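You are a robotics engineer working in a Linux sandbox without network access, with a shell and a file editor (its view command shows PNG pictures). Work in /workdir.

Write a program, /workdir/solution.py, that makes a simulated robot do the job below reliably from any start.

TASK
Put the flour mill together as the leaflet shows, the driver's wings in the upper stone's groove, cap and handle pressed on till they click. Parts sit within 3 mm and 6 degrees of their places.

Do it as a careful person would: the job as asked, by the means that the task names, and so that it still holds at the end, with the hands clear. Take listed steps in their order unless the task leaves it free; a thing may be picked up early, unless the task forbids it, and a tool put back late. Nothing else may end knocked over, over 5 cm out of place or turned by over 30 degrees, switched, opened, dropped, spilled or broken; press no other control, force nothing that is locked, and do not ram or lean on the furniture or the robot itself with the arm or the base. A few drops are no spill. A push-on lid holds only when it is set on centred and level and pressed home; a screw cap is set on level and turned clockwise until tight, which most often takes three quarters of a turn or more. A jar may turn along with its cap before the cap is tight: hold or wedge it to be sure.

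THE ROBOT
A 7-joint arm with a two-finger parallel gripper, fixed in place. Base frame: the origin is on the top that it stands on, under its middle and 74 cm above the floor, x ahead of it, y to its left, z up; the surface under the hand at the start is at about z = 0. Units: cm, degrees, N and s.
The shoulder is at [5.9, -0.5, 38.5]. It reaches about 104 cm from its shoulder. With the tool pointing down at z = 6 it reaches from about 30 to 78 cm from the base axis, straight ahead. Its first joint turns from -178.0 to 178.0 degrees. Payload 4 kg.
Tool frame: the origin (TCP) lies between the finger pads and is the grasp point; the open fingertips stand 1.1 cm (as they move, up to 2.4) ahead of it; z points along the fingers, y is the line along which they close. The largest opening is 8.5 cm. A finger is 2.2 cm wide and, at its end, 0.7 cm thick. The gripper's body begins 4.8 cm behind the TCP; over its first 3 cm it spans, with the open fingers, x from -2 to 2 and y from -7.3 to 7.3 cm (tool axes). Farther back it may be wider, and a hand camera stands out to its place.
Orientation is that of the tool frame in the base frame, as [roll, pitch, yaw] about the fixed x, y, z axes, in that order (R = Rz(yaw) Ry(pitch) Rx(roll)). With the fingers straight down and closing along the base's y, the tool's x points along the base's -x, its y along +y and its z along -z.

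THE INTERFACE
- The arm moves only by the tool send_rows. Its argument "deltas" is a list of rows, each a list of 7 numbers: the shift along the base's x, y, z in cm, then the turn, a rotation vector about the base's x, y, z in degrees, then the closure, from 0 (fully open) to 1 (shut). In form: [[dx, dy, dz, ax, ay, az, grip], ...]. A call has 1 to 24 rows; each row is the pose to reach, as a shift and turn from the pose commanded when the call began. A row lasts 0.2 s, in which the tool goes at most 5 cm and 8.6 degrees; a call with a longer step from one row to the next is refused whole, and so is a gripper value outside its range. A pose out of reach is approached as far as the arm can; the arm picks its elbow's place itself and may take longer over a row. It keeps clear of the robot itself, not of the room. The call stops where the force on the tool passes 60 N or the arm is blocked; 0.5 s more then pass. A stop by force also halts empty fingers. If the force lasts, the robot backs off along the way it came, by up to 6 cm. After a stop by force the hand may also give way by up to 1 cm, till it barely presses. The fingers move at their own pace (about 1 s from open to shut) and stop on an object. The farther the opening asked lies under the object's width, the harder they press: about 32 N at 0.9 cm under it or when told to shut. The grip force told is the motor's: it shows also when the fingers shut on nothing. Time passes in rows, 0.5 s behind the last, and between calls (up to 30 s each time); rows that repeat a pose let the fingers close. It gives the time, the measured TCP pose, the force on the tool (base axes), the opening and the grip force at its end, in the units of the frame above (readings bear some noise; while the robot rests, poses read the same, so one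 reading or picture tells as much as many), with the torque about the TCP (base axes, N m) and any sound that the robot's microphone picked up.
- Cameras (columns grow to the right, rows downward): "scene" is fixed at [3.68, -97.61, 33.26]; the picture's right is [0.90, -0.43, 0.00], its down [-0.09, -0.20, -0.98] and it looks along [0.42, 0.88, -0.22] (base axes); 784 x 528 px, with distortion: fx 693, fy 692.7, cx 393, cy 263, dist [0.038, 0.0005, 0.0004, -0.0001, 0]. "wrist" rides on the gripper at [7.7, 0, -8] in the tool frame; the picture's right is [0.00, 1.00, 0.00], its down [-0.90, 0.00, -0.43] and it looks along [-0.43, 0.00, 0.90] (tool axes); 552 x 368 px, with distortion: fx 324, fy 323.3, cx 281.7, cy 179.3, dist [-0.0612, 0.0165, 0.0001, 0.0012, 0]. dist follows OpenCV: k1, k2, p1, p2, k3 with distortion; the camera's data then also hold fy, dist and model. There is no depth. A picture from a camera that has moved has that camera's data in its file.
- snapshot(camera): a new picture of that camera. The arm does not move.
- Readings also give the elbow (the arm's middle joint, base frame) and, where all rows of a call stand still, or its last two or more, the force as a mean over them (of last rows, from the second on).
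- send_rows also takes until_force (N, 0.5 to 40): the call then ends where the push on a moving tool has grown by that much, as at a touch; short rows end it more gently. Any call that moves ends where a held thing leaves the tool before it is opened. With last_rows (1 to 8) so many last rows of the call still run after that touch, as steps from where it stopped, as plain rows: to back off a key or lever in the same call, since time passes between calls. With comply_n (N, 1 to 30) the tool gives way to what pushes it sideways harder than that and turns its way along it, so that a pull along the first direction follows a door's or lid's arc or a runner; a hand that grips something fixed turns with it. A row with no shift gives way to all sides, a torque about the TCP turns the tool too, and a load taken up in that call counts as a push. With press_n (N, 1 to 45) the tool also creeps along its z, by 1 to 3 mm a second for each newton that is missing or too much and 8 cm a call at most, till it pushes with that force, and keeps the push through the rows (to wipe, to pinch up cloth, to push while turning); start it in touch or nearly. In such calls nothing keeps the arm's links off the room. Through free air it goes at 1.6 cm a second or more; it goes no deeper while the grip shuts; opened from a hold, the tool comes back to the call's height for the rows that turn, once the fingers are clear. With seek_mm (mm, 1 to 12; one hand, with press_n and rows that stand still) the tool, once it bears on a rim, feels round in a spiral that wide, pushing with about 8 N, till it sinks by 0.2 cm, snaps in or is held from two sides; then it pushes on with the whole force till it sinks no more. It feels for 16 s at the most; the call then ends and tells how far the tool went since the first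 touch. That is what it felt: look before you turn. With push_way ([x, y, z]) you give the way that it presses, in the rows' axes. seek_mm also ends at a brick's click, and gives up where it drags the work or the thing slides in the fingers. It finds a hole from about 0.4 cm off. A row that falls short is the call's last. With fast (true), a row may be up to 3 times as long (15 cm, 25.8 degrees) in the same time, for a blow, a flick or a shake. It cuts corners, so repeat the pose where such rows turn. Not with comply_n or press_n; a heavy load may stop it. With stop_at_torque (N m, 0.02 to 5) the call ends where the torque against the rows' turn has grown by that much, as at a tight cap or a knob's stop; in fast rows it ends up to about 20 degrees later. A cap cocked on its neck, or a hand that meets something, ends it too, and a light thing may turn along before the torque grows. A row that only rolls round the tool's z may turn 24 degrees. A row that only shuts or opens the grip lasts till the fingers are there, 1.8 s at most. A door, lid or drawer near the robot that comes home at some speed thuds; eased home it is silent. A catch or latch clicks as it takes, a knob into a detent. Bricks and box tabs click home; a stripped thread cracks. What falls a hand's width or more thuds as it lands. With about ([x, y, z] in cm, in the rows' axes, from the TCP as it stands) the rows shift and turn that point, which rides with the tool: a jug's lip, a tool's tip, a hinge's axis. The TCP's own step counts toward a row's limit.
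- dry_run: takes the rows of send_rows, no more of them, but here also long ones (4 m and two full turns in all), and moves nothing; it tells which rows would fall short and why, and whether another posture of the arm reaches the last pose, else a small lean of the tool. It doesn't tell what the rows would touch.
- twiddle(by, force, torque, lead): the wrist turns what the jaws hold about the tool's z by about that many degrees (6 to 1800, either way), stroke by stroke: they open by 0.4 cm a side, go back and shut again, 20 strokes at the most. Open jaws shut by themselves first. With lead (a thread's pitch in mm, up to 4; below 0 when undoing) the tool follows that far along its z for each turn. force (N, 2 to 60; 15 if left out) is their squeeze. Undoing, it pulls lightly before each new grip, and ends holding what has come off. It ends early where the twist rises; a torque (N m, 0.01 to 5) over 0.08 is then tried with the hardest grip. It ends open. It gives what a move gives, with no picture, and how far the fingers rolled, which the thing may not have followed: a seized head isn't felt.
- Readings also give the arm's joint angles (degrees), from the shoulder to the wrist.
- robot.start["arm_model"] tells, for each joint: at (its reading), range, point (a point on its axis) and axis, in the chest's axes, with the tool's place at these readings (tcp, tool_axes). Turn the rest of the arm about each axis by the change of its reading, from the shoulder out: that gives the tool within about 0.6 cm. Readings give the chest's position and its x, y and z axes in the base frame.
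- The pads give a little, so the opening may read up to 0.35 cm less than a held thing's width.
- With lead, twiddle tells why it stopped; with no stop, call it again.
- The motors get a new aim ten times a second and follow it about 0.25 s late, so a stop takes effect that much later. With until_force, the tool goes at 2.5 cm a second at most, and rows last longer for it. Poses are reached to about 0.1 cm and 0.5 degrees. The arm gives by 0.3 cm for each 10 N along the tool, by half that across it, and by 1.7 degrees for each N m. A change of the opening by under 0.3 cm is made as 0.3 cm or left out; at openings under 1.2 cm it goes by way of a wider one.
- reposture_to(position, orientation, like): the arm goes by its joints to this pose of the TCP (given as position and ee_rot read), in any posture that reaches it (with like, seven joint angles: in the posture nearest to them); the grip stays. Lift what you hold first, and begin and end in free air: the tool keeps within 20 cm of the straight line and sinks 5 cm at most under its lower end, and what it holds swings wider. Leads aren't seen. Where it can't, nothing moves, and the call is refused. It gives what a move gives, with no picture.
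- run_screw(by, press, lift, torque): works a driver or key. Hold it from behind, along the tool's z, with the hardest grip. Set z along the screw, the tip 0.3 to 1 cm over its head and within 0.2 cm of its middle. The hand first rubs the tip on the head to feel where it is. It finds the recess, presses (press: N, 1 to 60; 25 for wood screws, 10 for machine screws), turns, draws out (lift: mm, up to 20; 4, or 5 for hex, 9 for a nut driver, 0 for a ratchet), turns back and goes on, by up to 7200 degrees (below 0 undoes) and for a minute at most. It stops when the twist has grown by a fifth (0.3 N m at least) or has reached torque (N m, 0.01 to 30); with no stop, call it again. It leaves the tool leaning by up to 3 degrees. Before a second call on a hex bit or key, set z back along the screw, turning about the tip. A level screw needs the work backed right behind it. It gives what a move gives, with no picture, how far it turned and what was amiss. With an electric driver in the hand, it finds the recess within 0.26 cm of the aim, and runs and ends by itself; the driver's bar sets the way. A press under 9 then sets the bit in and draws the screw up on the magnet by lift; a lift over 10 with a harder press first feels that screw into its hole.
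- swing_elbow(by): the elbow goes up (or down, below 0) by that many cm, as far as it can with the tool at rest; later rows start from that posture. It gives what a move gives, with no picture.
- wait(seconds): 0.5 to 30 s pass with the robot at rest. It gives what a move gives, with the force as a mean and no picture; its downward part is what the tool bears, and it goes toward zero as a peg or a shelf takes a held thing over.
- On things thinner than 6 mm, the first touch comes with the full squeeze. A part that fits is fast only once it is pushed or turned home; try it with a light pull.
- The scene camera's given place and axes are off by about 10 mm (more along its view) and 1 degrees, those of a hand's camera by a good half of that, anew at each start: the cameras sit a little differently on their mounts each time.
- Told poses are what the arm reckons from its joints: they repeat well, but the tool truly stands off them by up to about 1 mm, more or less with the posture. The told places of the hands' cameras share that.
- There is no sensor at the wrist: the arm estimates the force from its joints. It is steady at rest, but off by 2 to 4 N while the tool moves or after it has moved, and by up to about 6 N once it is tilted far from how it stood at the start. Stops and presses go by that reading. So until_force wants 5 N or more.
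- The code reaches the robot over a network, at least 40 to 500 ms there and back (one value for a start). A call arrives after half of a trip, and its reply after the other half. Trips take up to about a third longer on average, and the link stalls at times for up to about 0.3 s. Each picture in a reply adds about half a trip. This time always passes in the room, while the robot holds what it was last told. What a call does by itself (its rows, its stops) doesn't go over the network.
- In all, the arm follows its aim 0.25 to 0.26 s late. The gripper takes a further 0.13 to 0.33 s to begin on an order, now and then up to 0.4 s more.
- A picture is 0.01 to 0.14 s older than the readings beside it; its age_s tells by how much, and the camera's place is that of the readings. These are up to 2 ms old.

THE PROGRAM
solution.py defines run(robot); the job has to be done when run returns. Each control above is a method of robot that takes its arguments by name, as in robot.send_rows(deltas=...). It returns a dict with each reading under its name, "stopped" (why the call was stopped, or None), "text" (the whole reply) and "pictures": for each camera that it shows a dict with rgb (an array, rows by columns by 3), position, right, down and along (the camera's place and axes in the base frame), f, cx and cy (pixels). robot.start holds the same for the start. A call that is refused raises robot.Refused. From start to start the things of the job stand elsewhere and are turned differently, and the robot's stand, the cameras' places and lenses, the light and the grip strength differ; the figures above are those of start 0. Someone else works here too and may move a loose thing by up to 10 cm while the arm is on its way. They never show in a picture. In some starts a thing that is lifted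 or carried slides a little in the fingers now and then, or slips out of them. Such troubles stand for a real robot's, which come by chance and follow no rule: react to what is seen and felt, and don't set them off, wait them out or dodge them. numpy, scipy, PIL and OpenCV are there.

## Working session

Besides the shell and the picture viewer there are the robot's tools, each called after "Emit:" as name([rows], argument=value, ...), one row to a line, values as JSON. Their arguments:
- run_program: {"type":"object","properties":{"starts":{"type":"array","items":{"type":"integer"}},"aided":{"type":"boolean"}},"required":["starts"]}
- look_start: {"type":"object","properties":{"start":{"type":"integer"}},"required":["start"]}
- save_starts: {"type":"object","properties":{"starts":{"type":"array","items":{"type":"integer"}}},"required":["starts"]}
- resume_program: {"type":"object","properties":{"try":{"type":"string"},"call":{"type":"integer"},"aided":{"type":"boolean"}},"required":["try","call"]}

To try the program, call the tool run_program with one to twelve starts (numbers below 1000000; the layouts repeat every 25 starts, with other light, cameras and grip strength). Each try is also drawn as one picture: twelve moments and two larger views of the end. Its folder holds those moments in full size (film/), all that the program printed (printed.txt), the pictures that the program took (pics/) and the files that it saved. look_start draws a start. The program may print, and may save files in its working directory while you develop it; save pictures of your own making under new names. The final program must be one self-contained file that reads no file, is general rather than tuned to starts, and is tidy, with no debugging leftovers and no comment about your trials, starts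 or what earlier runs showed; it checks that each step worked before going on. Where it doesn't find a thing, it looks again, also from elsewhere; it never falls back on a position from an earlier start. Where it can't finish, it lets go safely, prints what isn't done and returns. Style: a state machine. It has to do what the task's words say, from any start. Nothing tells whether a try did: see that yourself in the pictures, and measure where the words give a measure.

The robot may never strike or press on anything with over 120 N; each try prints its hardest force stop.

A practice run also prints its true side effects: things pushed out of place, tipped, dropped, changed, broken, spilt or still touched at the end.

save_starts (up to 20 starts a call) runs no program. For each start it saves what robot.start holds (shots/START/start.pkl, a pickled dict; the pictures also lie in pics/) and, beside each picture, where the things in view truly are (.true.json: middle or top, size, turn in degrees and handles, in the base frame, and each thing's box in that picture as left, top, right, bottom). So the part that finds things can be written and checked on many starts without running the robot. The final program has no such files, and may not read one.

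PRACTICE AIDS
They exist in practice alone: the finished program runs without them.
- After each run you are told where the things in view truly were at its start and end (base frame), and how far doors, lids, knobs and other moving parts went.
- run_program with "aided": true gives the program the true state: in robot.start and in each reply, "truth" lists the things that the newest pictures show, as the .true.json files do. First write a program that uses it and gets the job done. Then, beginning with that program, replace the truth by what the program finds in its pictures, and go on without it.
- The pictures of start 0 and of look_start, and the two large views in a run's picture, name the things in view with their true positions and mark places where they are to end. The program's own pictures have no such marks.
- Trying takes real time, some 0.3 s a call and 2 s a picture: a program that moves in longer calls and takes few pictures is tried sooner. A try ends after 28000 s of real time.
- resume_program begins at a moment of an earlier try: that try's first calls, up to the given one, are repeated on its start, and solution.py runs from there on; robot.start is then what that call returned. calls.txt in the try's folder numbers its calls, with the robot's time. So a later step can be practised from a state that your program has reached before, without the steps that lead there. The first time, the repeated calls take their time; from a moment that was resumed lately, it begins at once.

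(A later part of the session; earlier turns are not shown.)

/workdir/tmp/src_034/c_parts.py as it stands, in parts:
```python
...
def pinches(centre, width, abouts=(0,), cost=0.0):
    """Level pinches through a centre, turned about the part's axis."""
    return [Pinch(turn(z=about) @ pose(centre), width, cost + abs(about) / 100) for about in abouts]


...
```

```bash
cd /workdir && cat src/i_plan.py dev/rec.py dev/sm.sh dev/lg.sh
```

```text
# ----------------------------------------------------------------------------
# Planning grips, viewpoints and routes
# ----------------------------------------------------------------------------

Grip = namedtuple("Grip", "cost tool width centre")
Hold = namedtuple("Hold", "cost at tool opening way")
NO_HOLD = Hold(math.inf, None, None, None, None)
REGRIP = 7.0


@lru_cache(None)
def grips_of(part):
    """The ways to hold a part. Each tool pose is in the part's frame."""
    grips = []
    for frame, width, cost, tilts, depths in part.pinches:
        for tilt, side in product(tilts, (0, 180)):
            for depth, shallow in depths:
                tool = frame @ turn(y=tilt) @ turn(z=side) @ DOWN @ shift(z=depth - fingertip(width))
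                hand = np.r_[finger_boxes(width + 0.6), BODY_BOXES]
                if cloud_gap(tool, hand, part.shape.cloud) > 0.02:
                    grips.append(Grip(cost + shallow, tool, width, frame[:3, 3]))
    return grips


def kinship(grip, other):
    """1 for much the same grip, a half for the same with the hand turned round, else 0."""
    along, across = (angle(grip.tool[:3, axis], other.tool[:3, axis]) for axis in (2, 1))
    return (along < 15) * ((across < 15) + 0.5 * (across > 165))


def effort(tool):
    tilt = angle(tool[:3, 2], -Z)
    return math.inf if tilt > 72 else strain(tool) + (tilt / 40) ** 2


def way_up(tool):
    """Upward, in the plane of the pads."""
    return unit(Z - tool[:3, 1] * tool[2, 1])


def best_hold(world, part, grip, poses, cloud, rise):
    """The best way to use a grip on a part at one of several poses. The open hand comes and goes from above,
    or, where no rise is needed, along the fingers."""
    best = NO_HOLD
    for cost, k in sorted((effort(at @ grip.tool), k) for k, at in enumerate(poses)):
        if cost >= best.cost:
            break
        at, tool = poses[k], poses[k] @ grip.tool
        shut = world.room(tool, grip.width, cloud)
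        if shut < 0.05 or abs(tool[2, 1]) > 0.8:
            continue
        around = np.vstack([cloud, apply(at, part.shape.cloud)])
        ways = [(way_up(tool), 0.0)] + [(-tool[:3, 2], 1.0)] * (not rise and angle(way_up(tool), -tool[:3, 2]) > 15)
        for (way, dearer), slack in product(ways, (2.0, 1.3, 0.8)):
            above = [pose(way * height) @ tool for height in np.arange(0, max(rise, 5) + 2, 2.0)]
            if cost + dearer >= best.cost or math.isinf(strain(above[-1])):
                continue
            opening, gap = min(grip.width + slack, FULL_OPENING), shut
            for stage in above:
                gap = min(gap, world.room(stage, opening, around)) if gap >= 0.05 else gap
            total = cost + dearer + (max(0.6 - gap, 0) / 0.28) ** 2
            if gap >= 0.05 and total < best.cost:
                best = Hold(total, at, tool, opening, way)
    return best


class Site:
    """A place where a part lies or is to be put. Its holds are worked out as they are asked for."""

    def __init__(self, world, part, at, cloud, rise=0.0):
        self.world, self.part, self.at, self.rise = world, part, at, rise
        self.cloud = cloud[np.linalg.norm(cloud - at[:3, 3], axis=1) < 48]
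        self.poses = [at @ same for same in part.turns]
        self.holds = {}
        self.least = np.array([min(effort(p @ grip.tool) for p in self.poses) for grip in grips_of(part)])

    def hold(self, k):
        if k not in self.holds:
            self.holds[k] = best_hold(self.world, self.part, grips_of(self.part)[k], self.poses, self.cloud, self.rise)
        return self.holds[k]


def best_move(source, target, shunned=(), limit=math.inf):
    """The cheapest grip that serves at both sites: its cost, the grip and the two holds."""
    grips = grips_of(source.part)
    extra = np.array([grip.cost + sum(2.0 * kinship(grip, old) for old in shunned) for grip in grips])
    least = source.least + target.least + extra
    best = (limit, None, None, None)
    for k in np.argsort(least):
        if least[k] >= best[0]:
            break
        if source.hold(k).cost + target.least[k] + extra[k] < best[0]:
            total = source.hold(k).cost + target.hold(k).cost + extra[k]
            if total < best[0]:
                best = (total, grips[k], source.hold(k), target.hold(k))
    return best


def parking_place(world, name, without):
    """A clear, flat place within easy reach for a part to be set down."""
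    size, arms = PARTS[name].shape.radius + 1.5, SQUARES - SHOULDER_AT[:2]
    level = world.floor(SQUARES, size) == world.floor(SQUARES, -size)
    free = np.minimum(world.free_plan(*without), world.table).ravel()
    awkward = (0.4 * np.abs(np.linalg.norm(arms, axis=1) - 48)
               + 0.3 * np.maximum(np.abs(np.degrees(np.arctan2(arms[:, 1], arms[:, 0]))) - 55, 0))
    worth = (np.minimum(free, size + 8) - awkward - 0.15 * np.linalg.norm(SQUARES - world.at[name][:2, 3], axis=1)
             - 99 * (free < size) - 99 * ~level)
    spot = SQUARES[worth.argmax()]
    return shift(*spot, world.floor(spot[None])[0])


def parking_sites(world, name, place, cloud, rests):
    """Sites at a place: in the rests given, and in the one that the part is in now."""
    part, at = PARTS[name], world.at[name]
    present = max(part.rests, key=lambda rest: max((rest @ same)[2, :3] @ at[2, :3] for same in part.turns))
    return [Site(world, part, place @ turn(z=yaw) @ rest, cloud)
            for rest in rests + [present] * all(rest is not present for rest in rests)
            for yaw in range(0, 360 if abs(rest[2, 2]) < 0.9 else part.period or 1, 45)]


def regrip_stops(world, name, target, cloud):
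    """Sites where a part can be set down on its way, each with the cost of going on from there to the target."""
    part, place = PARTS[name], parking_place(world, name, [name])
    steady = [rest for rest in part.rests if rest[2, 2] > -0.5]
    stops = [stop for stop in parking_sites(world, name, place, cloud, steady)
             if name != "spindle" or stop.at[2, 2] < 0.5]
    onward = [best_move(stop, target)[0] + REGRIP for stop in stops]
    for k, lean in product(range(len(stops)), part.leans):
        if stops[k].at[2, 2] > 0.9:
            stops.append(Site(world, part, stops[k].at @ inverse(part.rests[0]) @ lean, cloud))
            onward.append(onward[k])
    for k in 2 * [k for k, cost in enumerate(onward) if cost > 2 * REGRIP + 4]:
        for j in np.argsort(onward)[:24]:
            after = onward[j] + REGRIP
            if after < onward[k]:
                onward[k] = best_move(stops[k], stops[j], (), onward[k] - after)[0] + after
    return sorted(zip(onward, stops), key=score_of)


def plan_move(world, name, seat, rise, shunned):
    """The next move of a part toward its seat, by way of regrips if need be: grip, holds, and if it parks."""
    part, cloud = PARTS[name], world.cloud(name)
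    source, target = Site(world, part, world.at[name], cloud), Site(world, part, seat, cloud, rise)
    cost, *move = best_move(source, target, shunned)
    parks = False
    if cost > REGRIP + 4:
        for onward, stop in regrip_stops(world, name, target, cloud):
            if onward < cost:
                first, *option = best_move(source, stop, shunned, cost - onward)
                if option[0] is not None:
                    cost, move, parks = first + onward, option, True
    return None if math.isinf(cost) else (*move, parks)


def plan_aside(world, name):
    """A move that takes a part out of the way, in the form that plan_move gives."""
    cloud = world.cloud(name)
    source = Site(world, PARTS[name], world.at[name], cloud)
    stops = parking_sites(world, name, parking_place(world, name, []), cloud, [])
    cost, *move = min((best_move(source, stop) for stop in stops), key=score_of)
    return None if math.isinf(cost) else (*move, True)


def viewpoints(mount, target, distance, slant, others, spin):
    """Tool poses that aim the camera at a target, best first: at ease, at the slant, and unlike the other eyes."""
    options = []
    for lean, out, roll in product(range(-45, 46, 15), range(-60, 46, 15), range(-135, 136, 15)):
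        if math.hypot(lean, out) <= 62:
            tool = turn(z=heading(target - SHOULDER_AT)) @ turn(lean, out) @ turn(z=roll) @ DOWN
            camera = tool @ mount
            tool[:3, 3] = target - camera[:3, 3] - camera[:3, 2] * distance
            alike = sum(max(0.0, 1 - angle(camera[:3, 2], target - eye) / 42) for eye in others)
            cost = (strain(tool) + ((angle(camera[:3, 2], -Z) - slant) / 15) ** 2 + 5 * alike
                    + abs(roll - spin) / 250 + (math.hypot(lean, out) / 30) ** 2)
            if cost < 12:
                options.append((cost, tool))
    return sorted(options, key=lambda option: option[0])


def leg(a, b, bulge=0.0, pace=1.5, begin=0.0, piece=1.0):
    """Poses along a piece of the way from one stance to another, starting and ending gently."""
    span = b - a
    length = math.hypot(math.radians(span[0]) * max(a[1], b[1]), abs(span[1]) + 2 * abs(bulge), span[2])
    turning = np.linalg.norm(span[3:5]) + abs(span[5]) + abs(span[0])
    count = math.ceil(1.6 * piece * max(length / pace, turning / min(7.0, 4 * pace)))
    shares = begin + piece * (1 - np.cos(np.arange(1, count + 1) * math.pi / max(count, 1))) / 2
    return [within_reach(from_stance(a + span * s + np.array([0, bulge * math.sin(math.pi * s), 0, 0, 0, 0])))
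            for s in shares]


def route(world, a, b, opening, cloud, held):
    """The lowest clear way between two stances: up, over and down, as (from, to, bulge) legs. None if there is none."""
    def clear(poses, need):
        return all(passable(tool) and world.room(tool, opening, cloud, held) >= need(tool)
                   for tool in poses[::4] + poses[2::4] + poses[1::2])

    first, last = within_reach(from_stance(a)), within_reach(from_stance(b))
    gaps = [min(world.room(tool, opening, cloud, held) - 0.15, 0.8) for tool in (first, last)]

    def in_passing(tool):
        grown = (gap + 0.25 * np.linalg.norm(tool[:3, 3] - end[:3, 3]) for gap, end in zip(gaps, (first, last)))
        return min(2.0, *grown)

    if clear(leg(a, b), in_passing):
        return [(a, b, 0.0)]
    for height in np.arange(min(a[2], b[2]) + 3, 58, 3.0):
        up, over = a.copy(), b.copy()
        up[2], over[2] = max(a[2], height), max(b[2], height)
        for bulge in (0.0, 7.0, -7.0):
            if (clear(leg(up, over, bulge), in_passing) and clear(leg(a, up), lambda tool: gaps[0])
                    and clear(leg(over, b), lambda tool: gaps[1])):
                return [(a, up, 0.0), (up, over, bulge), (over, b, 0.0)]
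    return None


def low_start(world, a, b, opening, cloud, held):
    """Legs that take a load as far toward a higher stance as it can go close over the table."""
    best, legs = 0.0, []
    for rise in np.arange(0, min(b[2] - a[2] - 4, 7), 1.5):
        up, over, share = a.copy(), b.copy(), 0.0
        up[2] = over[2] = a[2] + rise
        for further in np.linspace(0, 1, 31)[1:]:
            tool = within_reach(from_stance(up + (over - up) * further))
            if not passable(tool) or world.room(tool, opening, cloud, held) < min(1.0 + 12 * further, 2.4):
                break
            share = further
        if share - 0.05 * rise > max(best, 0.15):
            best, legs = share - 0.05 * rise, [(a, up, 0.0), (up, up + (over - up) * share, 0.0)]
    return legs

import pickle, time, os
TN={'housing':'flour mill housing','bed stone':'bed stone','runner stone':'runner stone','hoop':'wooden hoop','hopper':'hopper','driver':'winged driver','bar':'bearing bar','crank':'mill crank','cap':'spindle cap','handle':'crank handle','spring':'short spring','spindle':'spindle','drawer':'flour drawer','leaflet':'flour mill leaflet','board1':'hopper board','board2':'millstone board'}
class Rec:
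    """dev proxy: logs calls, keeps pictures with readings"""
    def __init__(s,robot,n=0):
        s._r=robot; s.start=robot.start; s.Refused=robot.Refused; s.n=n; s.last=robot.start; s.log=open('log.txt','w'); s.tag=''; s.truth={t['name']:t for t in robot.start.get('truth',None) or []}; s.pic=None; s.wall={}
    def __getattr__(s,name):
        f=getattr(s._r,name)
        def call(**kw):
            t0=time.time(); o=f(**kw); s.n+=1; s.wall[name]=s.wall.get(name,0)+time.time()-t0
            for t in o.get('truth',[]) or []: s.truth[t['name']]=t
            if name=='snapshot':
                d={k:v for k,v in s.last.items() if k not in('pictures','truth','text')}; d['pictures']=o['pictures']; d['truth']=o.get('truth'); d['tag']=s.tag
                pickle.dump(d,open(f's{s.n:04d}.pkl','wb')); s.pic=s.n
                s.log.write(f'  [{s.n}] snap\n')
            elif name!='dry_run':
                s.last=o; extra=[l for l in o['text'].split('\n') if l.split(':')[0] not in ('t','position','ee_rot','contact_force','wrist_torque','grip_width','grasp_force','joint angles','elbow','chest position','chest axes',"joints allow a turn about the tool's z of")]
                kk=' '.join(f"{k}={np.round(v,2).tolist()}" if k!='deltas' else f"{len(v)}x{np.round(v[-1],2).tolist()}".replace(' ','') for k,v in kw.items())
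                s.log.write(f"  [{s.n}] {name if name!='send_rows' else ''} {kk} p={o['position']} F={o['contact_force']} w={o['grip_width']} q={[round(a) for a in o['joint angles']]} {o['stopped'] or ''} {extra or ''}\n".replace(', ',','))
            s.log.flush()
            return o
        return call
REC=[None]; VERBOSE=False
np.set_printoptions(precision=2,suppress=True,linewidth=200)
def dbg(*a):
    t=' '.join(str(np.round(x,2)) if isinstance(x,(np.ndarray,float,np.floating)) else str(x) for x in a)
    if REC[0]: REC[0].log.write(t+'\n'); REC[0].log.flush()
    elif VERBOSE: print(t)
def err(n,at):
    if at is None: return 'none'
    c=apply(at,PARTS[n].shape.middle); s=f"at {c.round(2)} yaw {heading(at[:3,0]):.1f} tilt {angle(at[:3,2],Z):.1f}"
    T=REC[0].truth if REC[0] else {}
    ts=[T[TN[k]] for k in ([n] if n!='board' else ['board1','board2']) if TN[k] in T]
    if ts:
        t=min(ts,key=lambda t:np.linalg.norm(c-t['centre'])); d=c-t['centre']; p=PARTS[n].period
        if n=='board': d[2]=0
        s+=f" ERR {d.round(2)} y{wrap(heading(at[:3,0])-t['yaw'],p) if p else 0:.1f} t{angle(at[:3,2],Z)-t['tilt']:.0f}"+(' ***' if np.linalg.norm(d)>0.6 else '')
    return s
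def draw(v,items,f=1.0,crop=None,size=330):
    im=np.clip(v.rgb[:,:,::-1],0,255).astype(np.uint8); P=[v.pixels(outline(sh,at,v,4)[0]) for sh,at in items]
    if crop is not None:
        px=np.clip(v.pixels(apply(items[crop][1],items[crop][0].corners)),0,v.size); lo=px.min(0);hi=px.max(0); c=(lo+hi)/2; h=min(max(hi-lo)/2+20,260); s=size/(2*h)
        M=np.array([[s,0,size/2-s*c[0]],[0,s,size/2-s*c[1]]]); im=cv2.warpAffine(im,M,(size,size),flags=cv2.INTER_CUBIC)
    else:
        M=np.array([[f,0,(f-1)/2],[0,f,(f-1)/2]]); im=np.ascontiguousarray(cv2.resize(im,None,fx=f,fy=f,interpolation=cv2.INTER_CUBIC))
    for i,px in enumerate(P):
        for p in px@M[:,:2].T+M[:,2]: cv2.circle(im,tuple(np.round(p*16).astype(int)),11,[(0,255,0),(255,0,255),(255,255,0),(255,0,0)][i%4],-1,cv2.LINE_AA,4)
    return im
def show(tag,views,shape,at,more=()):
    if not REC[0] or at is None: return
    for k,v in enumerate(views):
        im=draw(v,[(shape,at),*more],crop=0,size=400); cv2.putText(im,f'{REC[0].n} {tag}',(3,14),0,0.5,(0,255,255),1); cv2.imwrite(f'o{REC[0].n:04d}_{tag.replace(" ","_")}_{k}.jpg',im)
def checkpoint(job,state):
    REC[0].log.write(f"  [time] {time.strftime('%T')} cpu {time.process_time():.0f} sim {REC[0].last['t']:.0f} "+' '.join(f'{k} {v:.0f}' for k,v in REC[0].wall.items())+'\n')
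    d={k:v for k,v in job.__dict__.items() if k not in('arm','world')}
    for k,v in d.items():
        if isinstance(v,tuple) and hasattr(v,'_fields'): d[k]=('NT',type(v).__name__,tuple(v))
    d['shunned']=[]
    w={k:v for k,v in job.world.__dict__.items() if k!='shapes'}; a={k:v for k,v in job.arm.__dict__.items() if k!='robot'}
    pickle.dump((state,d,w,a,REC[0].truth),open(f'ck{REC[0].n:04d}.pkl','wb'))
def resume(robot):
    state,d,w,a,T=pickle.load(open(f'/workdir/runs/{RESUME[0]}/ck{RESUME[1]:04d}.pkl','rb')); robot.n=RESUME[1]; robot.truth={**T,**robot.truth}
    robot.start={**robot.start,'pictures':{'wrist':dict(position=X,right=X,down=Y,along=Z)}}
    job=Job(robot); job.world.__dict__.update(w); job.arm.__dict__.update(a); job.arm.robot=robot
    for k,v in d.items(): setattr(job,k,globals()[v[1]](*v[2]) if isinstance(v,tuple) and len(v)==3 and v[0]=='NT' else v)
    if 'step' not in d: job.step=STEPS[len(job.done)]
    if 'experiment' in globals(): return experiment(job,state)
    job.run(RESUME[2] if len(RESUME)>2 else state)
def dev_run(robot):
    import traceback
    robot=REC[0]=Rec(robot)
    try:
        if RESUME: resume(robot)
        elif 'dev_main' in globals(): dev_main(robot)
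        else: Job(robot).run()
    except Exception as e:
        dbg('!! CRASH',traceback.format_exc()); print('CRASH',repr(e)[:80])
#!/bin/bash
# usage: sm.sh RUN : setbacks and oddities per start
for d in $(ls -d /workdir/runs/$1* | sort -V); do
  f=$d/log.txt; echo "#### $(basename $d): $(tail -1 $d/printed.txt | cut -c1-50) | $(grep '\[time' $f | tail -1 | cut -c10-)"
  awk '/^== /{st=$2; p=$0; sub(/^== [a-z_]* /,"",p)} /^!!/{sub(/!! setback /,""); print "  "p": "substr($0,1,70)} /\*\*\*/{print "  "substr($0,1,24)"... far from truth"} /^plan.*True$/{print "  "p": parks"} /descend/{n[p]++} /^== straighten/{print "  nudge "p} /^== put_back/{print "  put_back "p} END{s=""; for(k in n) if(n[k]>2) s=s" "k":"n[k]; if(s) print "  pecks"s}' $f | grep -v 'seek leaflet\|seek housing' | uniq -c | sed 's,^ *1 ,,' | head -14
done
#!/bin/bash
# usage: lg.sh RUN [pattern-from] : short log
f=/workdir/runs/$1/log.txt; [ -f $f ] || f=$(ls -d /workdir/runs/$1*|head -1)/log.txt
sed -n "/${2:-.}/,\$p" $f | grep -v '^  \[' | grep -v '^go' | grep -v '^== \(carry\|align\|release\|check\|pick\|plan\)' | sed 's/  */ /g; s/\[ /[/g; s/ \]/]/g' | cut -c1-170
```

Emit:
run_program(starts=[1,13,16,18,19,24,32,39,44,48,50,58], aided=true)

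```text
start 1: the program ran to its end; ended at 2135 s after 878 calls; force stops 0; side effects: none; picture: runs/036_start1/film.png
truly, at the start (base frame, cm): flour mill housing middle [50.2, -11.1, 3.5], turned 40.0 degrees; bed stone middle [44.4, -33.4, 2.1], turned 41.0 degrees; runner stone middle [35.0, -48.3, 2.1], turned -171.0 degrees; wooden hoop middle [16.4, -26.4, 3.5], turned 159.0 degrees; flour drawer middle [33.2, -20.6, 2.9], turned -39.0 degrees; spindle middle [67.5, 19.4, 8.8], turned 45.0 degrees; winged driver middle [77.4, -2.4, 2.2], turned 153.0 degrees; short spring middle [76.0, 14.1, 2.6], turned -51.0 degrees; hopper middle [60.8, 7.8, 3.3], turned 45.0 degrees; bearing bar middle [71.5, -8.1, 1.5], turned 164.0 degrees; mill crank middle [89.9, 1.2, 1.0], turned 45.0 degrees; crank handle middle [81.0, 3.2, 3.3], turned 45.0 degrees; spindle cap middle [73.2, 9.8, 2.0], turned -178.0 degrees; millstone board middle [33.6, -31.6, 0.5], turned 41.0 degrees
truly, at the end (base frame, cm): flour mill housing middle [50.1, -11.0, 3.5], turned 41.0 degrees; wooden hoop middle [49.2, -9.9, 8.9], turned 143.0 degrees; flour drawer middle [53.7, -15.2, 2.7], turned 41.0 degrees; spindle middle [49.3, -10.0, 11.8], turned 39.0 degrees; short spring middle [49.2, -9.9, 13.8], turned -51.0 degrees; hopper middle [49.2, -9.9, 13.3], turned -110.0 degrees; bearing bar middle [49.3, -10.0, 15.8], turned -139.0 degrees; mill crank middle [52.3, -7.4, 18.1], turned 40.0 degrees; crank handle middle [55.6, -4.7, 19.8], turned 174.0 degrees; spindle cap middle [49.3, -10.0, 19.3], turned 105.0 degrees; hopper board middle [71.1, 7.4, 1.9], turned 45.0 degrees; millstone board middle [33.6, -31.6, 0.5], turned 41.0 degrees; flour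 mill leaflet middle [37.3, 15.4, 13.3], turned 41.0 degrees
The mill is put together.

start 13: the program ran to its end; ended at 1836 s after 816 calls; force stops 0; side effects: none; picture: runs/036_start13/film.png
truly, at the start (base frame, cm): flour mill housing middle [54.6, -6.0, 3.5], turned 47.0 degrees; bed stone middle [46.2, -20.9, 2.1], turned 35.0 degrees; runner stone middle [31.2, -41.6, 2.1], turned 151.0 degrees; wooden hoop middle [20.3, -18.4, 3.7], turned -179.0 degrees; flour drawer middle [35.5, -13.4, 2.9], turned 39.0 degrees; spindle middle [67.5, 26.5, 8.8], turned 45.0 degrees; winged driver middle [65.5, 3.6, 2.2], turned -118.0 degrees; short spring middle [71.1, 20.2, 2.6], turned 45.0 degrees; hopper middle [60.8, 14.8, 3.3], turned 45.0 degrees; bearing bar middle [73.8, 3.0, 1.9], turned 45.0 degrees; mill crank middle [75.6, 16.0, 2.5], turned 50.0 degrees; crank handle middle [86.5, 14.5, 2.2], turned -70.0 degrees; spindle cap middle [82.2, 16.5, 2.0], turned 44.0 degrees; flour mill leaflet middle [31.3, 15.7, 13.3], turned 46.0 degrees; hopper board middle [71.1, 14.5, 1.9], turned 45.0 degrees; millstone board middle [33.5, -23.0, 0.5], turned 39.0 degrees
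truly, at the end (base frame, cm): flour mill housing middle [54.6, -6.0, 3.5], turned 47.0 degrees; wooden hoop middle [53.8, -5.2, 8.9], turned 20.0 degrees; flour drawer middle [58.6, -9.8, 2.7], turned 47.0 degrees; spindle middle [53.7, -5.2, 11.8], turned 46.0 degrees; short spring middle [53.8, -5.2, 13.8], turned -23.0 degrees; hopper middle [53.8, -5.2, 13.3], turned 75.0 degrees; bearing bar middle [53.8, -5.1, 15.8], turned 47.0 degrees; mill crank middle [56.5, -2.3, 18.1], turned 47.0 degrees; crank handle middle [59.4, 0.7, 19.8], turned 122.0 degrees; spindle cap middle [53.7, -5.3, 19.3], turned 27.0 degrees; hopper board middle [71.1, 14.5, 1.9], turned 45.0 degrees; millstone board middle [33.5, -23.0, 0.5], turned 39.0 degrees; bakery box left front ear middle [60.5, -1.2, -21.9], turned to -0.0 degrees (shut 90.0, open 0.0); bakery box front wall middle [67.7, 5.8, -21.9], turned to 0.0 degrees (shut 90.0, open 0.0)
truly, parts that move: bakery box left front ear turns from 90 (shut) to 0 (open) degrees: -0 at the start, -0 to -0 on the way, -0 at the end; bakery box left inner wall turns from 90 (shut) to 0 (open) degrees: -0 at the start, -0 to -0 on the way, -0 at the end; bakery box right outer wall turns from 90 (shut) to 0 (open) degrees: -0 at the start, -0 to -0 on the way, -0 at the end; bakery box front wall turns from 90 (shut) to 0 (open) degrees: 0 at the start, 0 to 0 on the way, 0 at the end; bakery box right front ear turns from 90 (shut) to 0 (open) degrees: -0 at the start, -0 to -0 on the way, -0 at the end; bakery box left outer wall turns from 90 (shut) to 0 (open) degrees: -0 at the start, -0 to -0 on the way, -0 at the end
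The mill is put together.

start 16: the program ran to its end; ended at 1782 s after 769 calls; force stops 0; side effects: none; picture: runs/036_start16/film.png
truly, at the start (base frame, cm): flour mill housing middle [55.0, -14.0, 3.5], turned 42.0 degrees; bed stone middle [43.4, -39.1, 2.1], turned 140.0 degrees; runner stone middle [29.9, -42.2, 2.1], turned -52.0 degrees; wooden hoop middle [14.0, -27.6, 3.5], turned 40.0 degrees; flour drawer middle [29.7, -19.4, 2.9], turned 15.0 degrees; spindle middle [67.5, 19.4, 8.8], turned 45.0 degrees; winged driver middle [69.4, 1.9, 2.2], turned -173.0 degrees; short spring middle [76.2, 16.5, 2.6], turned -96.0 degrees; hopper middle [60.8, 7.8, 3.3], turned 45.0 degrees; bearing bar middle [78.3, -3.8, 1.4], turned -49.0 degrees; mill crank middle [77.8, 9.9, 2.5], turned 45.0 degrees; crank handle middle [79.1, 1.7, 2.2], turned -92.0 degrees; spindle cap middle [87.3, 4.0, 2.0], turned -135.0 degrees; flour mill leaflet middle [34.2, 12.3, 13.3], turned 40.0 degrees; hopper board middle [71.1, 7.4, 1.9], turned 45.0 degrees; millstone board middle [31.0, -32.7, 0.5], turned 43.0 degrees
truly, at the end (base frame, cm): flour mill housing middle [55.0, -14.0, 3.5], turned 42.0 degrees; wooden hoop middle [54.2, -13.1, 8.9], turned 100.0 degrees; flour drawer middle [58.7, -18.1, 2.7], turned 42.0 degrees; spindle middle [54.2, -13.1, 11.8], turned -49.0 degrees; short spring middle [54.3, -13.1, 13.8], turned 129.0 degrees; hopper middle [54.2, -13.1, 13.3], turned -139.0 degrees; bearing bar middle [54.2, -13.1, 15.8], turned -138.0 degrees; mill crank middle [57.2, -10.4, 18.1], turned 41.0 degrees; crank handle middle [60.3, -7.6, 19.8], turned 98.0 degrees; spindle cap middle [54.2, -13.0, 19.3], turned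 -71.0 degrees; millstone board middle [31.0, -32.7, 0.5], turned 43.0 degrees; hopper board middle [71.1, 7.4, 1.9], turned 45.0 degrees
The mill is put together.

start 18: the program ran to its end; ended at 2205 s after 874 calls; force stops 0; side effects: none; picture: runs/036_start18/film.png
truly, at the start (base frame, cm): flour mill housing middle [53.4, 10.2, 3.5], turned 127.0 degrees; bed stone middle [75.0, 0.2, 2.1], turned 140.0 degrees; runner stone middle [85.5, -11.5, 2.1], turned -77.0 degrees; wooden hoop middle [75.2, -24.7, 3.7], turned 22.0 degrees; flour drawer middle [69.2, -10.7, 2.9], turned -55.0 degrees; spindle middle [23.0, 25.1, 8.8], turned 135.0 degrees; winged driver middle [52.2, 31.3, 2.2], turned 138.0 degrees; short spring middle [47.7, 39.8, 1.6], turned -74.0 degrees; hopper middle [32.7, 21.1, 3.3], turned -39.0 degrees; bearing bar middle [43.9, 29.8, 1.9], turned -33.0 degrees; mill crank middle [29.1, 36.5, 2.5], turned -25.0 degrees; crank handle middle [39.2, 38.5, 3.3], turned 135.0 degrees; spindle cap middle [42.5, 44.1, 1.0], turned 46.0 degrees; flour mill leaflet middle [35.6, -11.1, 13.3], turned 135.0 degrees; millstone board middle [74.8, -10.8, 0.5], turned 140.0 degrees; hopper board middle [35.0, 28.6, 1.9], turned 135.0 degrees
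truly, at the end (base frame, cm): flour mill housing middle [53.4, 10.2, 3.5], turned 127.0 degrees; bed stone middle [52.3, 9.3, 7.3], turned 43.0 degrees; runner stone middle [52.0, 9.4, 9.5], turned 147.0 degrees; wooden hoop middle [52.0, 9.2, 9.7], turned 119.0 degrees; flour drawer middle [69.2, -10.7, 2.9], turned -55.0 degrees; spindle middle [52.3, 9.2, 11.8], turned 147.0 degrees; winged driver middle [52.3, 9.3, 11.0], turned 147.0 degrees; short spring middle [52.3, 9.2, 13.8], turned 39.0 degrees; hopper middle [32.7, 21.1, 3.3], turned -39.0 degrees; bearing bar middle [43.9, 29.8, 1.9], turned -33.0 degrees; mill crank middle [29.1, 36.5, 2.5], turned -25.0 degrees; crank handle middle [39.2, 38.5, 3.3], turned 135.0 degrees; spindle cap middle [42.5, 44.1, 1.0], turned 46.0 degrees; flour mill leaflet middle [35.6, -11.1, 13.3], turned 135.0 degrees; hopper board middle [35.0, 28.6, 1.9], turned 135.0 degrees; millstone board middle [74.8, -10.8, 0.5], turned 140.0 degrees
Not done: hoop, hopper, bar, crank, cap, handle, drawer (hoop: it has been tried too often).

start 19: the program ran to its end; ended at 2395 s after 845 calls; force stops 0; side effects: none; picture: runs/036_start19/film.png
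truly, at the start (base frame, cm): flour mill housing middle [45.9, -7.5, 3.5], turned 46.0 degrees; bed stone middle [40.8, -26.8, 2.1], turned 134.0 degrees; runner stone middle [32.4, -37.5, 2.1], turned -56.0 degrees; wooden hoop middle [12.7, -27.3, 3.7], turned 155.0 degrees; flour drawer middle [26.2, -10.6, 2.9], turned 179.0 degrees; spindle middle [60.5, 26.5, 8.8], turned 45.0 degrees; winged driver middle [60.5, 6.7, 2.2], turned 45.0 degrees; short spring middle [70.7, 7.5, 2.6], turned -27.0 degrees; hopper middle [53.7, 14.8, 3.3], turned 45.0 degrees; bearing bar middle [64.9, -3.0, 1.4], turned -90.0 degrees; mill crank middle [70.7, 17.0, 2.5], turned 45.0 degrees; crank handle middle [67.6, 24.1, 2.2], turned 129.0 degrees; spindle cap middle [78.3, 5.7, 1.4], turned 112.0 degrees; millstone board middle [26.8, -23.1, 0.5], turned 45.0 degrees
truly, at the end (base frame, cm): flour mill housing middle [45.9, -7.5, 3.5], turned 46.0 degrees; bed stone middle [45.1, -6.7, 7.3], turned 153.0 degrees; runner stone middle [45.1, -6.7, 9.5], turned -133.0 degrees; wooden hoop middle [12.7, -27.3, 3.7], turned 155.0 degrees; flour drawer middle [27.2, -20.2, 2.9], turned 179.0 degrees; spindle middle [58.5, 26.1, 8.8], turned 57.0 degrees; winged driver middle [59.7, 6.4, 2.2], turned 48.0 degrees; short spring middle [69.8, 7.7, 2.6], turned -23.0 degrees; hopper middle [52.5, 14.1, 3.3], turned 48.0 degrees; bearing bar middle [64.7, -3.1, 1.4], turned -87.0 degrees; mill crank middle [69.3, 17.2, 2.5], turned 48.0 degrees; crank handle middle [65.8, 24.2, 2.2], turned 133.0 degrees; spindle cap middle [77.9, 6.2, 1.0], turned 115.0 degrees
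Not done: spindle, driver, spring, hoop, hopper, bar, crank, cap, handle, drawer (spindle: it is not to be seen).

start 24: the program ran to its end; ended at 2315 s after 998 calls; force stops 0; side effects: none; picture: runs/036_start24/film.png
truly, at the start (base frame, cm): flour mill housing middle [40.0, 39.7, 3.5], turned -180.0 degrees; bed stone middle [60.0, 49.4, 2.1], turned -174.0 degrees; runner stone middle [81.8, 48.1, 2.0], turned 23.0 degrees; wooden hoop middle [77.0, 33.3, 3.7], turned -87.0 degrees; flour drawer middle [60.5, 35.0, 2.9], turned 44.0 degrees; spindle middle [9.3, 29.2, 8.8], turned 180.0 degrees; winged driver middle [17.8, 42.3, 2.2], turned 159.0 degrees; short spring middle [11.2, 38.3, 2.6], turned 61.0 degrees; hopper middle [22.3, 32.7, 3.3], turned 180.0 degrees; bearing bar middle [26.9, 53.9, 1.4], turned -143.0 degrees; mill crank middle [5.8, 40.3, 2.5], turned 98.0 degrees; crank handle middle [5.0, 56.3, 1.7], turned 47.0 degrees; spindle cap middle [11.9, 48.4, 2.0], turned -137.0 degrees; flour mill leaflet middle [50.1, 10.6, 13.3], turned 172.0 degrees; millstone board middle [67.8, 41.7, 0.5], turned -174.0 degrees
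truly, at the end (base frame, cm): flour mill housing middle [40.0, 39.6, 3.5], turned -180.0 degrees; wooden hoop middle [40.1, 38.4, 8.9], turned -80.0 degrees; flour drawer middle [39.9, 45.1, 2.7], turned -180.0 degrees; spindle middle [40.1, 38.4, 11.8], turned 90.0 degrees; short spring middle [40.1, 38.4, 13.8], turned -174.0 degrees; hopper middle [40.2, 38.5, 13.3], turned 17.0 degrees; bearing bar middle [40.1, 38.4, 15.8], turned -180.0 degrees; mill crank middle [36.1, 38.4, 18.1], turned -179.0 degrees; crank handle middle [32.0, 38.4, 19.8], turned -54.0 degrees; spindle cap middle [40.2, 38.5, 19.3], turned 45.0 degrees; hopper board middle [15.3, 40.2, 1.9], turned 180.0 degrees; millstone board middle [67.8, 41.7, 0.5], turned -174.0 degrees
The mill is put together.

start 32: the program ran to its end; ended at 2423 s after 1001 calls; force stops 0; side effects: none; picture: runs/036_start32/film.png
truly, at the start (base frame, cm): flour mill housing middle [53.3, 11.3, 3.5], turned 131.0 degrees; bed stone middle [76.9, 6.6, 2.1], turned 106.0 degrees; runner stone middle [88.1, -2.1, 2.0], turned 138.0 degrees; wooden hoop middle [71.5, -28.5, 3.3], turned 108.0 degrees; flour drawer middle [62.6, -3.1, 2.9], turned -146.0 degrees; spindle middle [23.0, 25.1, 8.8], turned 135.0 degrees; winged driver middle [42.8, 25.1, 2.2], turned 135.0 degrees; short spring middle [28.3, 34.5, 2.6], turned -44.0 degrees; hopper middle [32.4, 20.2, 3.3], turned -56.0 degrees; bearing bar middle [49.4, 32.7, 1.9], turned 138.0 degrees; mill crank middle [37.3, 34.4, 2.5], turned 48.0 degrees; crank handle middle [44.7, 46.0, 1.2], turned -12.0 degrees; spindle cap middle [39.0, 30.1, 2.0], turned 132.0 degrees; flour mill leaflet middle [34.0, -9.1, 13.3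], turned 134.0 degrees; millstone board middle [72.5, -8.8, 0.5], turned 135.0 degrees
truly, at the end (base frame, cm): flour mill housing middle [53.3, 11.3, 3.5], turned 131.0 degrees; wooden hoop middle [52.3, 10.4, 8.9], turned 78.0 degrees; flour drawer middle [57.4, 14.9, 2.7], turned 131.0 degrees; spindle middle [52.4, 10.4, 11.8], turned 129.0 degrees; short spring middle [52.4, 10.4, 13.8], turned 13.0 degrees; hopper middle [52.3, 10.4, 13.3], turned -88.0 degrees; bearing bar middle [52.3, 10.4, 15.8], turned -49.0 degrees; mill crank middle [49.8, 13.4, 18.1], turned 130.0 degrees; crank handle middle [47.1, 16.6, 19.8], turned 13.0 degrees; spindle cap middle [52.4, 10.3, 19.3], turned 81.0 degrees; hopper board middle [35.0, 28.6, 1.9], turned 135.0 degrees; millstone board middle [72.5, -8.8, 0.5], turned 135.0 degrees; flour mill leaflet middle [34.0, -9.1, 13.3], turned 134.0 degrees; bakery box left front ear middle [50.7, 18.1, -21.9], turned to -0.0 degrees (shut 90.0, open 0.0)
truly, parts that move: bakery box right inner wall turns from 90 (shut) to 0 (open) degrees: -0 at the start, -0 to -0 on the way, -0 at the end; bakery box right outer wall turns from 90 (shut) to 0 (open) degrees: -0 at the start, -0 to -0 on the way, -0 at the end; bakery box front wall turns from 90 (shut) to 0 (open) degrees: 0 at the start, 0 to 0 on the way, 0 at the end; bakery box left front ear turns from 90 (shut) to 0 (open) degrees: -0 at the start, -0 to -0 on the way, -0 at the end; bakery box right front ear turns from 90 (shut) to 0 (open) degrees: -0 at the start, -0 to -0 on the way, -0 at the end
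The mill is put together.

start 39: the program ran to its end; ended at 2345 s after 934 calls; force stops 0; side effects: none; picture: runs/036_start39/film.png
truly, at the start (base frame, cm): flour mill housing middle [55.6, 6.3, 3.5], turned 137.0 degrees; bed stone middle [77.8, -6.5, 2.1], turned 34.0 degrees; runner stone middle [91.2, -14.0, 2.1], turned -18.0 degrees; wooden hoop middle [74.6, -32.1, 3.3], turned -137.0 degrees; flour drawer middle [60.9, -14.7, 2.9], turned -141.0 degrees; spindle middle [26.5, 21.6, 8.8], turned 135.0 degrees; winged driver middle [46.3, 21.6, 2.2], turned 135.0 degrees; short spring middle [29.1, 29.8, 2.6], turned 8.0 degrees; hopper middle [38.2, 14.9, 3.3], turned 135.0 degrees; bearing bar middle [50.0, 27.8, 1.9], turned 135.0 degrees; mill crank middle [35.6, 33.5, 2.5], turned -63.0 degrees; crank handle middle [45.8, 43.0, 1.2], turned 14.0 degrees; spindle cap middle [49.4, 38.3, 1.0], turned -107.0 degrees; hopper board middle [38.5, 25.1, 1.9], turned 135.0 degrees
truly, at the end (base frame, cm): flour mill housing middle [55.6, 6.3, 3.5], turned 137.0 degrees; wooden hoop middle [54.9, 5.5, 8.9], turned -102.0 degrees; flour drawer middle [59.4, 10.3, 2.7], turned 137.0 degrees; spindle middle [54.9, 5.4, 11.8], turned 138.0 degrees; short spring middle [54.9, 5.4, 13.8], turned -55.0 degrees; hopper middle [54.9, 5.5, 13.3], turned 2.0 degrees; bearing bar middle [54.9, 5.4, 15.8], turned 137.0 degrees; mill crank middle [52.0, 8.1, 18.1], turned 138.0 degrees; crank handle middle [48.9, 11.0, 19.8], turned 10.0 degrees; spindle cap middle [55.0, 5.4, 19.3], turned -82.0 degrees; hopper board middle [38.5, 25.1, 1.9], turned 135.0 degrees; millstone board middle [75.1, -12.5, 0.5], turned 137.0 degrees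; flour mill leaflet middle [37.0, -13.3, 13.3], turned 134.0 degrees
The mill is put together.

start 44: the program ran to its end; ended at 1874 s after 802 calls; force stops 0; side effects: none; picture: runs/036_start44/film.png
truly, at the start (base frame, cm): flour mill housing middle [45.9, -7.5, 3.5], turned 46.0 degrees; bed stone middle [40.8, -26.8, 2.1], turned 134.0 degrees; runner stone middle [32.4, -37.5, 2.1], turned -56.0 degrees; wooden hoop middle [12.7, -27.3, 3.7], turned 155.0 degrees; flour drawer middle [26.2, -10.6, 2.9], turned 179.0 degrees; spindle middle [60.5, 26.5, 8.8], turned 45.0 degrees; winged driver middle [60.5, 6.7, 2.2], turned 45.0 degrees; short spring middle [70.7, 7.5, 2.6], turned -27.0 degrees; hopper middle [53.7, 14.8, 3.3], turned 45.0 degrees; bearing bar middle [64.9, -3.0, 1.4], turned -90.0 degrees; mill crank middle [70.7, 17.0, 2.5], turned 45.0 degrees; crank handle middle [67.6, 24.1, 2.2], turned 129.0 degrees; spindle cap middle [78.3, 5.7, 1.4], turned 112.0 degrees; flour mill leaflet middle [29.4, 17.8, 13.3], turned 44.0 degrees; hopper board middle [64.0, 14.5, 1.9], turned 45.0 degrees
truly, at the end (base frame, cm): flour mill housing middle [45.9, -7.5, 3.5], turned 46.0 degrees; wooden hoop middle [45.1, -6.7, 8.9], turned 100.0 degrees; flour drawer middle [49.9, -11.3, 2.7], turned 46.0 degrees; spindle middle [45.1, -6.6, 11.8], turned -44.0 degrees; short spring middle [45.1, -6.6, 13.8], turned -46.0 degrees; hopper middle [45.2, -6.6, 13.3], turned -179.0 degrees; bearing bar middle [45.2, -6.7, 15.8], turned -134.0 degrees; mill crank middle [48.0, -3.6, 18.1], turned 45.0 degrees; crank handle middle [50.9, -0.7, 19.8], turned 62.0 degrees; spindle cap middle [45.1, -6.5, 19.3], turned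 161.0 degrees; millstone board middle [26.8, -23.1, 0.5], turned 45.0 degrees; hopper board middle [64.0, 14.5, 1.9], turned 45.0 degrees; flour mill leaflet middle [29.4, 17.8, 13.3], turned 44.0 degrees
The mill is put together.

start 48: the program ran to its end; ended at 1999 s after 801 calls; force stops 0; side effects: none; picture: runs/036_start48/film.png
truly, at the start (base frame, cm): flour mill housing middle [53.8, 9.9, 3.5], turned 135.0 degrees; bed stone middle [79.7, 2.3, 2.1], turned 92.0 degrees; runner stone middle [87.1, -12.9, 2.1], turned -12.0 degrees; wooden hoop middle [68.1, -28.3, 3.5], turned 74.0 degrees; flour drawer middle [62.2, -9.3, 2.9], turned 17.0 degrees; spindle middle [23.0, 25.1, 8.8], turned 135.0 degrees; winged driver middle [42.8, 25.1, 2.2], turned 135.0 degrees; short spring middle [24.1, 33.2, 2.6], turned -98.0 degrees; hopper middle [36.8, 16.5, 3.3], turned 41.0 degrees; bearing bar middle [49.8, 28.8, 1.5], turned -14.0 degrees; mill crank middle [32.5, 35.4, 2.5], turned 135.0 degrees; crank handle middle [45.3, 37.9, 2.2], turned 32.0 degrees; spindle cap middle [32.1, 28.7, 2.0], turned 156.0 degrees; hopper board middle [35.0, 28.6, 1.9], turned 135.0 degrees
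truly, at the end (base frame, cm): flour mill housing middle [53.8, 9.9, 3.5], turned 135.0 degrees; wooden hoop middle [53.0, 9.1, 8.9], turned 151.0 degrees; flour drawer middle [57.6, 13.9, 2.7], turned 135.0 degrees; spindle middle [53.0, 9.1, 11.8], turned -136.0 degrees; short spring middle [53.0, 9.0, 13.8], turned 5.0 degrees; hopper middle [53.1, 9.1, 13.3], turned -66.0 degrees; bearing bar middle [53.1, 9.1, 15.8], turned 135.0 degrees; mill crank middle [50.2, 11.9, 18.1], turned 135.0 degrees; crank handle middle [47.2, 14.9, 19.8], turned 77.0 degrees; spindle cap middle [53.0, 9.1, 19.3], turned 27.0 degrees; hopper board middle [35.0, 28.6, 1.9], turned 135.0 degrees; flour mill leaflet middle [36.0, -13.3, 13.3], turned 137.0 degrees; millstone board middle [75.8, -11.5, 0.5], turned 131.0 degrees
The mill is put together.

start 50: the program ran to its end; ended at 2315 s after 893 calls; force stops 0; side effects: none; picture: runs/036_start50/film.png
truly, at the start (base frame, cm): flour mill housing middle [51.8, -12.3, 3.5], turned 39.0 degrees; bed stone middle [39.0, -34.7, 2.1], turned 135.0 degrees; runner stone middle [29.1, -43.5, 2.1], turned 49.0 degrees; wooden hoop middle [15.0, -24.5, 3.4], turned -156.0 degrees; flour drawer middle [31.4, -20.1, 2.9], turned 120.0 degrees; spindle middle [67.5, 19.4, 8.8], turned 45.0 degrees; winged driver middle [70.4, -5.1, 2.2], turned -32.0 degrees; short spring middle [83.7, 9.4, 2.6], turned 114.0 degrees; hopper middle [60.8, 7.8, 3.3], turned 45.0 degrees; bearing bar middle [77.5, -1.9, 1.5], turned -76.0 degrees; mill crank middle [77.8, 9.9, 2.5], turned 45.0 degrees; crank handle middle [87.8, 3.3, 2.1], turned -103.0 degrees; spindle cap middle [74.8, 14.7, 2.0], turned 37.0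 degrees; millstone board middle [31.3, -33.0, 0.5], turned 43.0 degrees
truly, at the end (base frame, cm): flour mill housing middle [51.8, -12.3, 3.5], turned 39.0 degrees; wooden hoop middle [51.1, -11.3, 8.9], turned 111.0 degrees; flour drawer middle [55.3, -16.6, 2.7], turned 39.0 degrees; hopper middle [51.1, -11.3, 13.3], turned -142.0 degrees; bearing bar middle [51.0, -11.4, 15.8], turned 38.0 degrees; mill crank middle [54.2, -8.9, 18.1], turned 39.0 degrees; crank handle middle [57.5, -6.2, 19.8], turned -105.0 degrees; millstone board middle [31.3, -33.0, 0.5], turned 43.0 degrees; hopper board middle [71.1, 7.4, 1.9], turned 45.0 degrees; flour mill leaflet middle [34.4, 11.0, 13.3], turned 45.0 degrees
The mill is put together.

start 58: the program ran to its end; ended at 2150 s after 909 calls; force stops 0; side effects: none; picture: runs/036_start58/film.png
truly, at the start (base frame, cm): flour mill housing middle [58.1, 7.8, 3.5], turned 137.0 degrees; bed stone middle [74.3, 0.2, 2.1], turned 135.0 degrees; runner stone middle [90.4, -9.7, 2.1], turned 136.0 degrees; wooden hoop middle [81.2, -26.9, 3.7], turned -124.0 degrees; flour drawer middle [63.1, -12.9, 2.9], turned -117.0 degrees; spindle middle [26.5, 21.6, 8.8], turned 135.0 degrees; winged driver middle [48.4, 19.5, 2.2], turned 105.0 degrees; short spring middle [40.2, 25.1, 2.6], turned 32.0 degrees; hopper middle [38.2, 14.9, 3.3], turned 135.0 degrees; bearing bar middle [53.9, 30.3, 1.9], turned -51.0 degrees; mill crank middle [36.0, 31.8, 2.5], turned 135.0 degrees; crank handle middle [43.2, 43.2, 1.7], turned 93.0 degrees; spindle cap middle [45.7, 38.6, 2.0], turned -116.0 degrees; flour mill leaflet middle [36.1, -12.6, 13.3], turned 133.0 degrees; hopper board middle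 [38.5, 25.1, 1.9], turned 135.0 degrees
truly, at the end (base frame, cm): flour mill housing middle [58.1, 7.8, 3.5], turned 137.0 degrees; wooden hoop middle [57.3, 6.8, 8.9], turned 80.0 degrees; flour drawer middle [61.8, 11.9, 2.7], turned 137.0 degrees; short spring middle [57.3, 6.9, 13.8], turned 91.0 degrees; hopper middle [57.3, 6.9, 13.3], turned 137.0 degrees; bearing bar middle [57.3, 6.9, 15.8], turned 138.0 degrees; mill crank middle [54.3, 9.6, 18.1], turned 137.0 degrees; crank handle middle [51.2, 12.4, 19.8], turned 66.0 degrees; spindle cap middle [57.3, 6.8, 19.3], turned -172.0 degrees; hopper board middle [38.5, 25.1, 1.9], turned 135.0 degrees; flour mill leaflet middle [36.1, -12.6, 13.3], turned 133.0 degrees; millstone board middle [76.5, -14.0, 0.5], turned 136.0 degrees
The mill is put together.
```

```bash
cd /workdir
dev/sm.sh 036
```

```text
#### 036_start1: The mill is put together. | 02:59:38 cpu 429 sim 2112 send_rows 1849 wait 166 snapshot 107 swing_elbow 31
  crank: parks
  held 0.34 [  0.08   0.01... far from truth
  held 0.33 [ 0.01 -0.    ... far from truth
  held 0.23 [-0.   -0.01  ... far from truth
  held 0.16 [-1.5   0.03 -... far from truth
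  crank: parks
  crank: pick the fingers did not close on it
  crank: parks
  nudge handle
  pecks crank:5
#### 036_start13: The mill is put together. | 02:49:50 cpu 359 sim 1812 send_rows 1520 wait 128 snapshot 90 swing_elbow 22
  handle: parks
  nudge bar
  nudge cap
#### 036_start16: The mill is put together. | 02:50:18 cpu 357 sim 1758 send_rows 1488 wait 109 snapshot 82 swing_elbow 38
  handle: parks
#### 036_start18: Not done: hoop, hopper, bar, crank, cap, handle, d | 03:04:51 cpu 293 sim 2199 send_rows 2390 swing_elbow 52 wait 107 snapshot 92
  held 0.24 [ 0.02  0.01 -... far from truth
  held 0.3 [ 0.01  0.02  0... far from truth
  check 0.34 [0.66 1.4 ] a... far from truth
  check 0.41 [0.6  0.67] a... far from truth
  check 0.41 [0.46 0.71] a... far from truth
  check 0.46 [0.59 0.43] a... far from truth
  hoop: check it has been tried too often
#### 036_start19: Not done: spindle, driver, spring, hoop, hopper, b | 02:55:55 cpu 658 sim 2378 send_rows 1243 wait 196 snapshot 157 swing_elbow 39
  spindle: pick it did not come up with the fingers
  held 0.35 [ 0.01 -0.01 -... far from truth
  held 0.35 [ 0.01  0.   -... far from truth
  held 0.24 [ 0.02  0.   -... far from truth
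  spindle: insert it finds nothing to rest on
  put_back spindle
  held 0.25 [-0.   -0.01 -... far from truth
  held 0.31 [-0.   -0.01  ... far from truth
  held 0.25 [ 0.01 -0.   -... far from truth
  measure spindle 0.35 at ... far from truth
  seek spindle 0.3 at [57.... far from truth
  measure spindle 0.27 at ... far from truth
  seek spindle 0.34 at [60... far from truth
  measure spindle 0.14 at ... far from truth
#### 036_start24: The mill is put together. | 03:00:47 cpu 377 sim 2292 send_rows 2006 wait 147 snapshot 97 swing_elbow 51 reposture_to 5
  nudge runner stone
  spindle: !! untangle [-8.5, 39.8, -61.2, 136.8, 2.2, 27.6, 168.8]
  held 0.37 [-0.    0.01 -... far from truth
  held 0.39 [0.01 0.03 0.0... far from truth
  held 0.29 [-0.    0.01  ... far from truth
  spindle: insert it finds nothing to rest on
  held 0.31 [ 0.01  0.01  ... far from truth
  held 0.37 [ 0.    0.01 -... far from truth
  held 0.29 [-0.01  0.    ... far from truth
  spindle: insert it finds nothing to rest on
  put_back spindle
  held 0.36 [ 0.   -0.02  ... far from truth
  held 0.43 [ 0.    0.01  ... far from truth
  held 0.35 [-0.   -0.    ... far from truth
#### 036_start32: The mill is put together. | 03:03:45 cpu 567 sim 2399 send_rows 1890 swing_elbow 39 wait 164 snapshot 120
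  held 0.17 [ 0.1  -0.07  ... far from truth
  held 0.21 [ 0.   -0.01  ... far from truth
  nudge runner stone
  crank: pick it has moved
  measure crank 0.27 at [3... far from truth
  seek drawer 0.25 at [57.... far from truth
  handle: locate it is not to be seen
  seek drawer 0.29 at [56.... far from truth
  measure drawer 0.17 at [... far from truth
  seek drawer 0.27 at [58.... far from truth
  measure drawer 0.19 at [... far from truth
  drawer: parks
  nudge bar
#### 036_start39: The mill is put together. | 02:59:42 cpu 402 sim 2317 send_rows 1819 wait 177 snapshot 135 swing_elbow 45
  held 0.23 [-0.03 -0.06 -... far from truth
  held 0.32 [ 0.04 -0.16  ... far from truth
  held 0.31 [-0.02  0.01  ... far from truth
  held 0.19 [ 0.13 -0.16  ... far from truth
  runner stone: insert it finds nothing to rest on
  held 0.21 [-0.03  0.03 -... far from truth
  held 0.26 [ 0.01 -0.01 -... far from truth
  held 0.21 [ 0.07 -0.06  ... far from truth
  runner stone: insert it finds nothing to rest on
  held 0.2 [-0.03  0.02 -0... far from truth
  held 0.25 [ 0.04 -0.05 -... far from truth
  nudge runner stone
  hoop: pick it has moved
  measure hoop 0.15 at [ 7... far from truth
#### 036_start44: The mill is put together. | 02:52:22 cpu 413 sim 1850 send_rows 1458 wait 119 snapshot 91 swing_elbow 35
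  handle: parks
  drawer: parks
#### 036_start48: The mill is put together. | 02:54:01 cpu 362 sim 1973 send_rows 1647 wait 132 snapshot 98 swing_elbow 34
  seek crank 0.43 at [32.1... far from truth
  nudge handle
#### 036_start50: The mill is put together. | 03:00:07 cpu 374 sim 2290 send_rows 1913 wait 166 snapshot 123 swing_elbow 32
  spring: carry stopped on the way: stopped in row 5: the held thing left the to
  handle: carry stopped on the way: stopped in row 11: the held thing left the t
  handle: parks
  handle: pick the fingers did not close on it
  nudge bar
  nudge handle
  pecks driver:3
#### 036_start58: The mill is put together. | 02:57:07 cpu 358 sim 2125 send_rows 1798 swing_elbow 50 wait 158 snapshot 109
  held 0.26 [ 0.02 -0.01 -... far from truth
  held 0.29 [-0.01  0.   -... far from truth
      2   nudge runner stone
  handle: parks
  nudge handle
  pecks drawer:4
```

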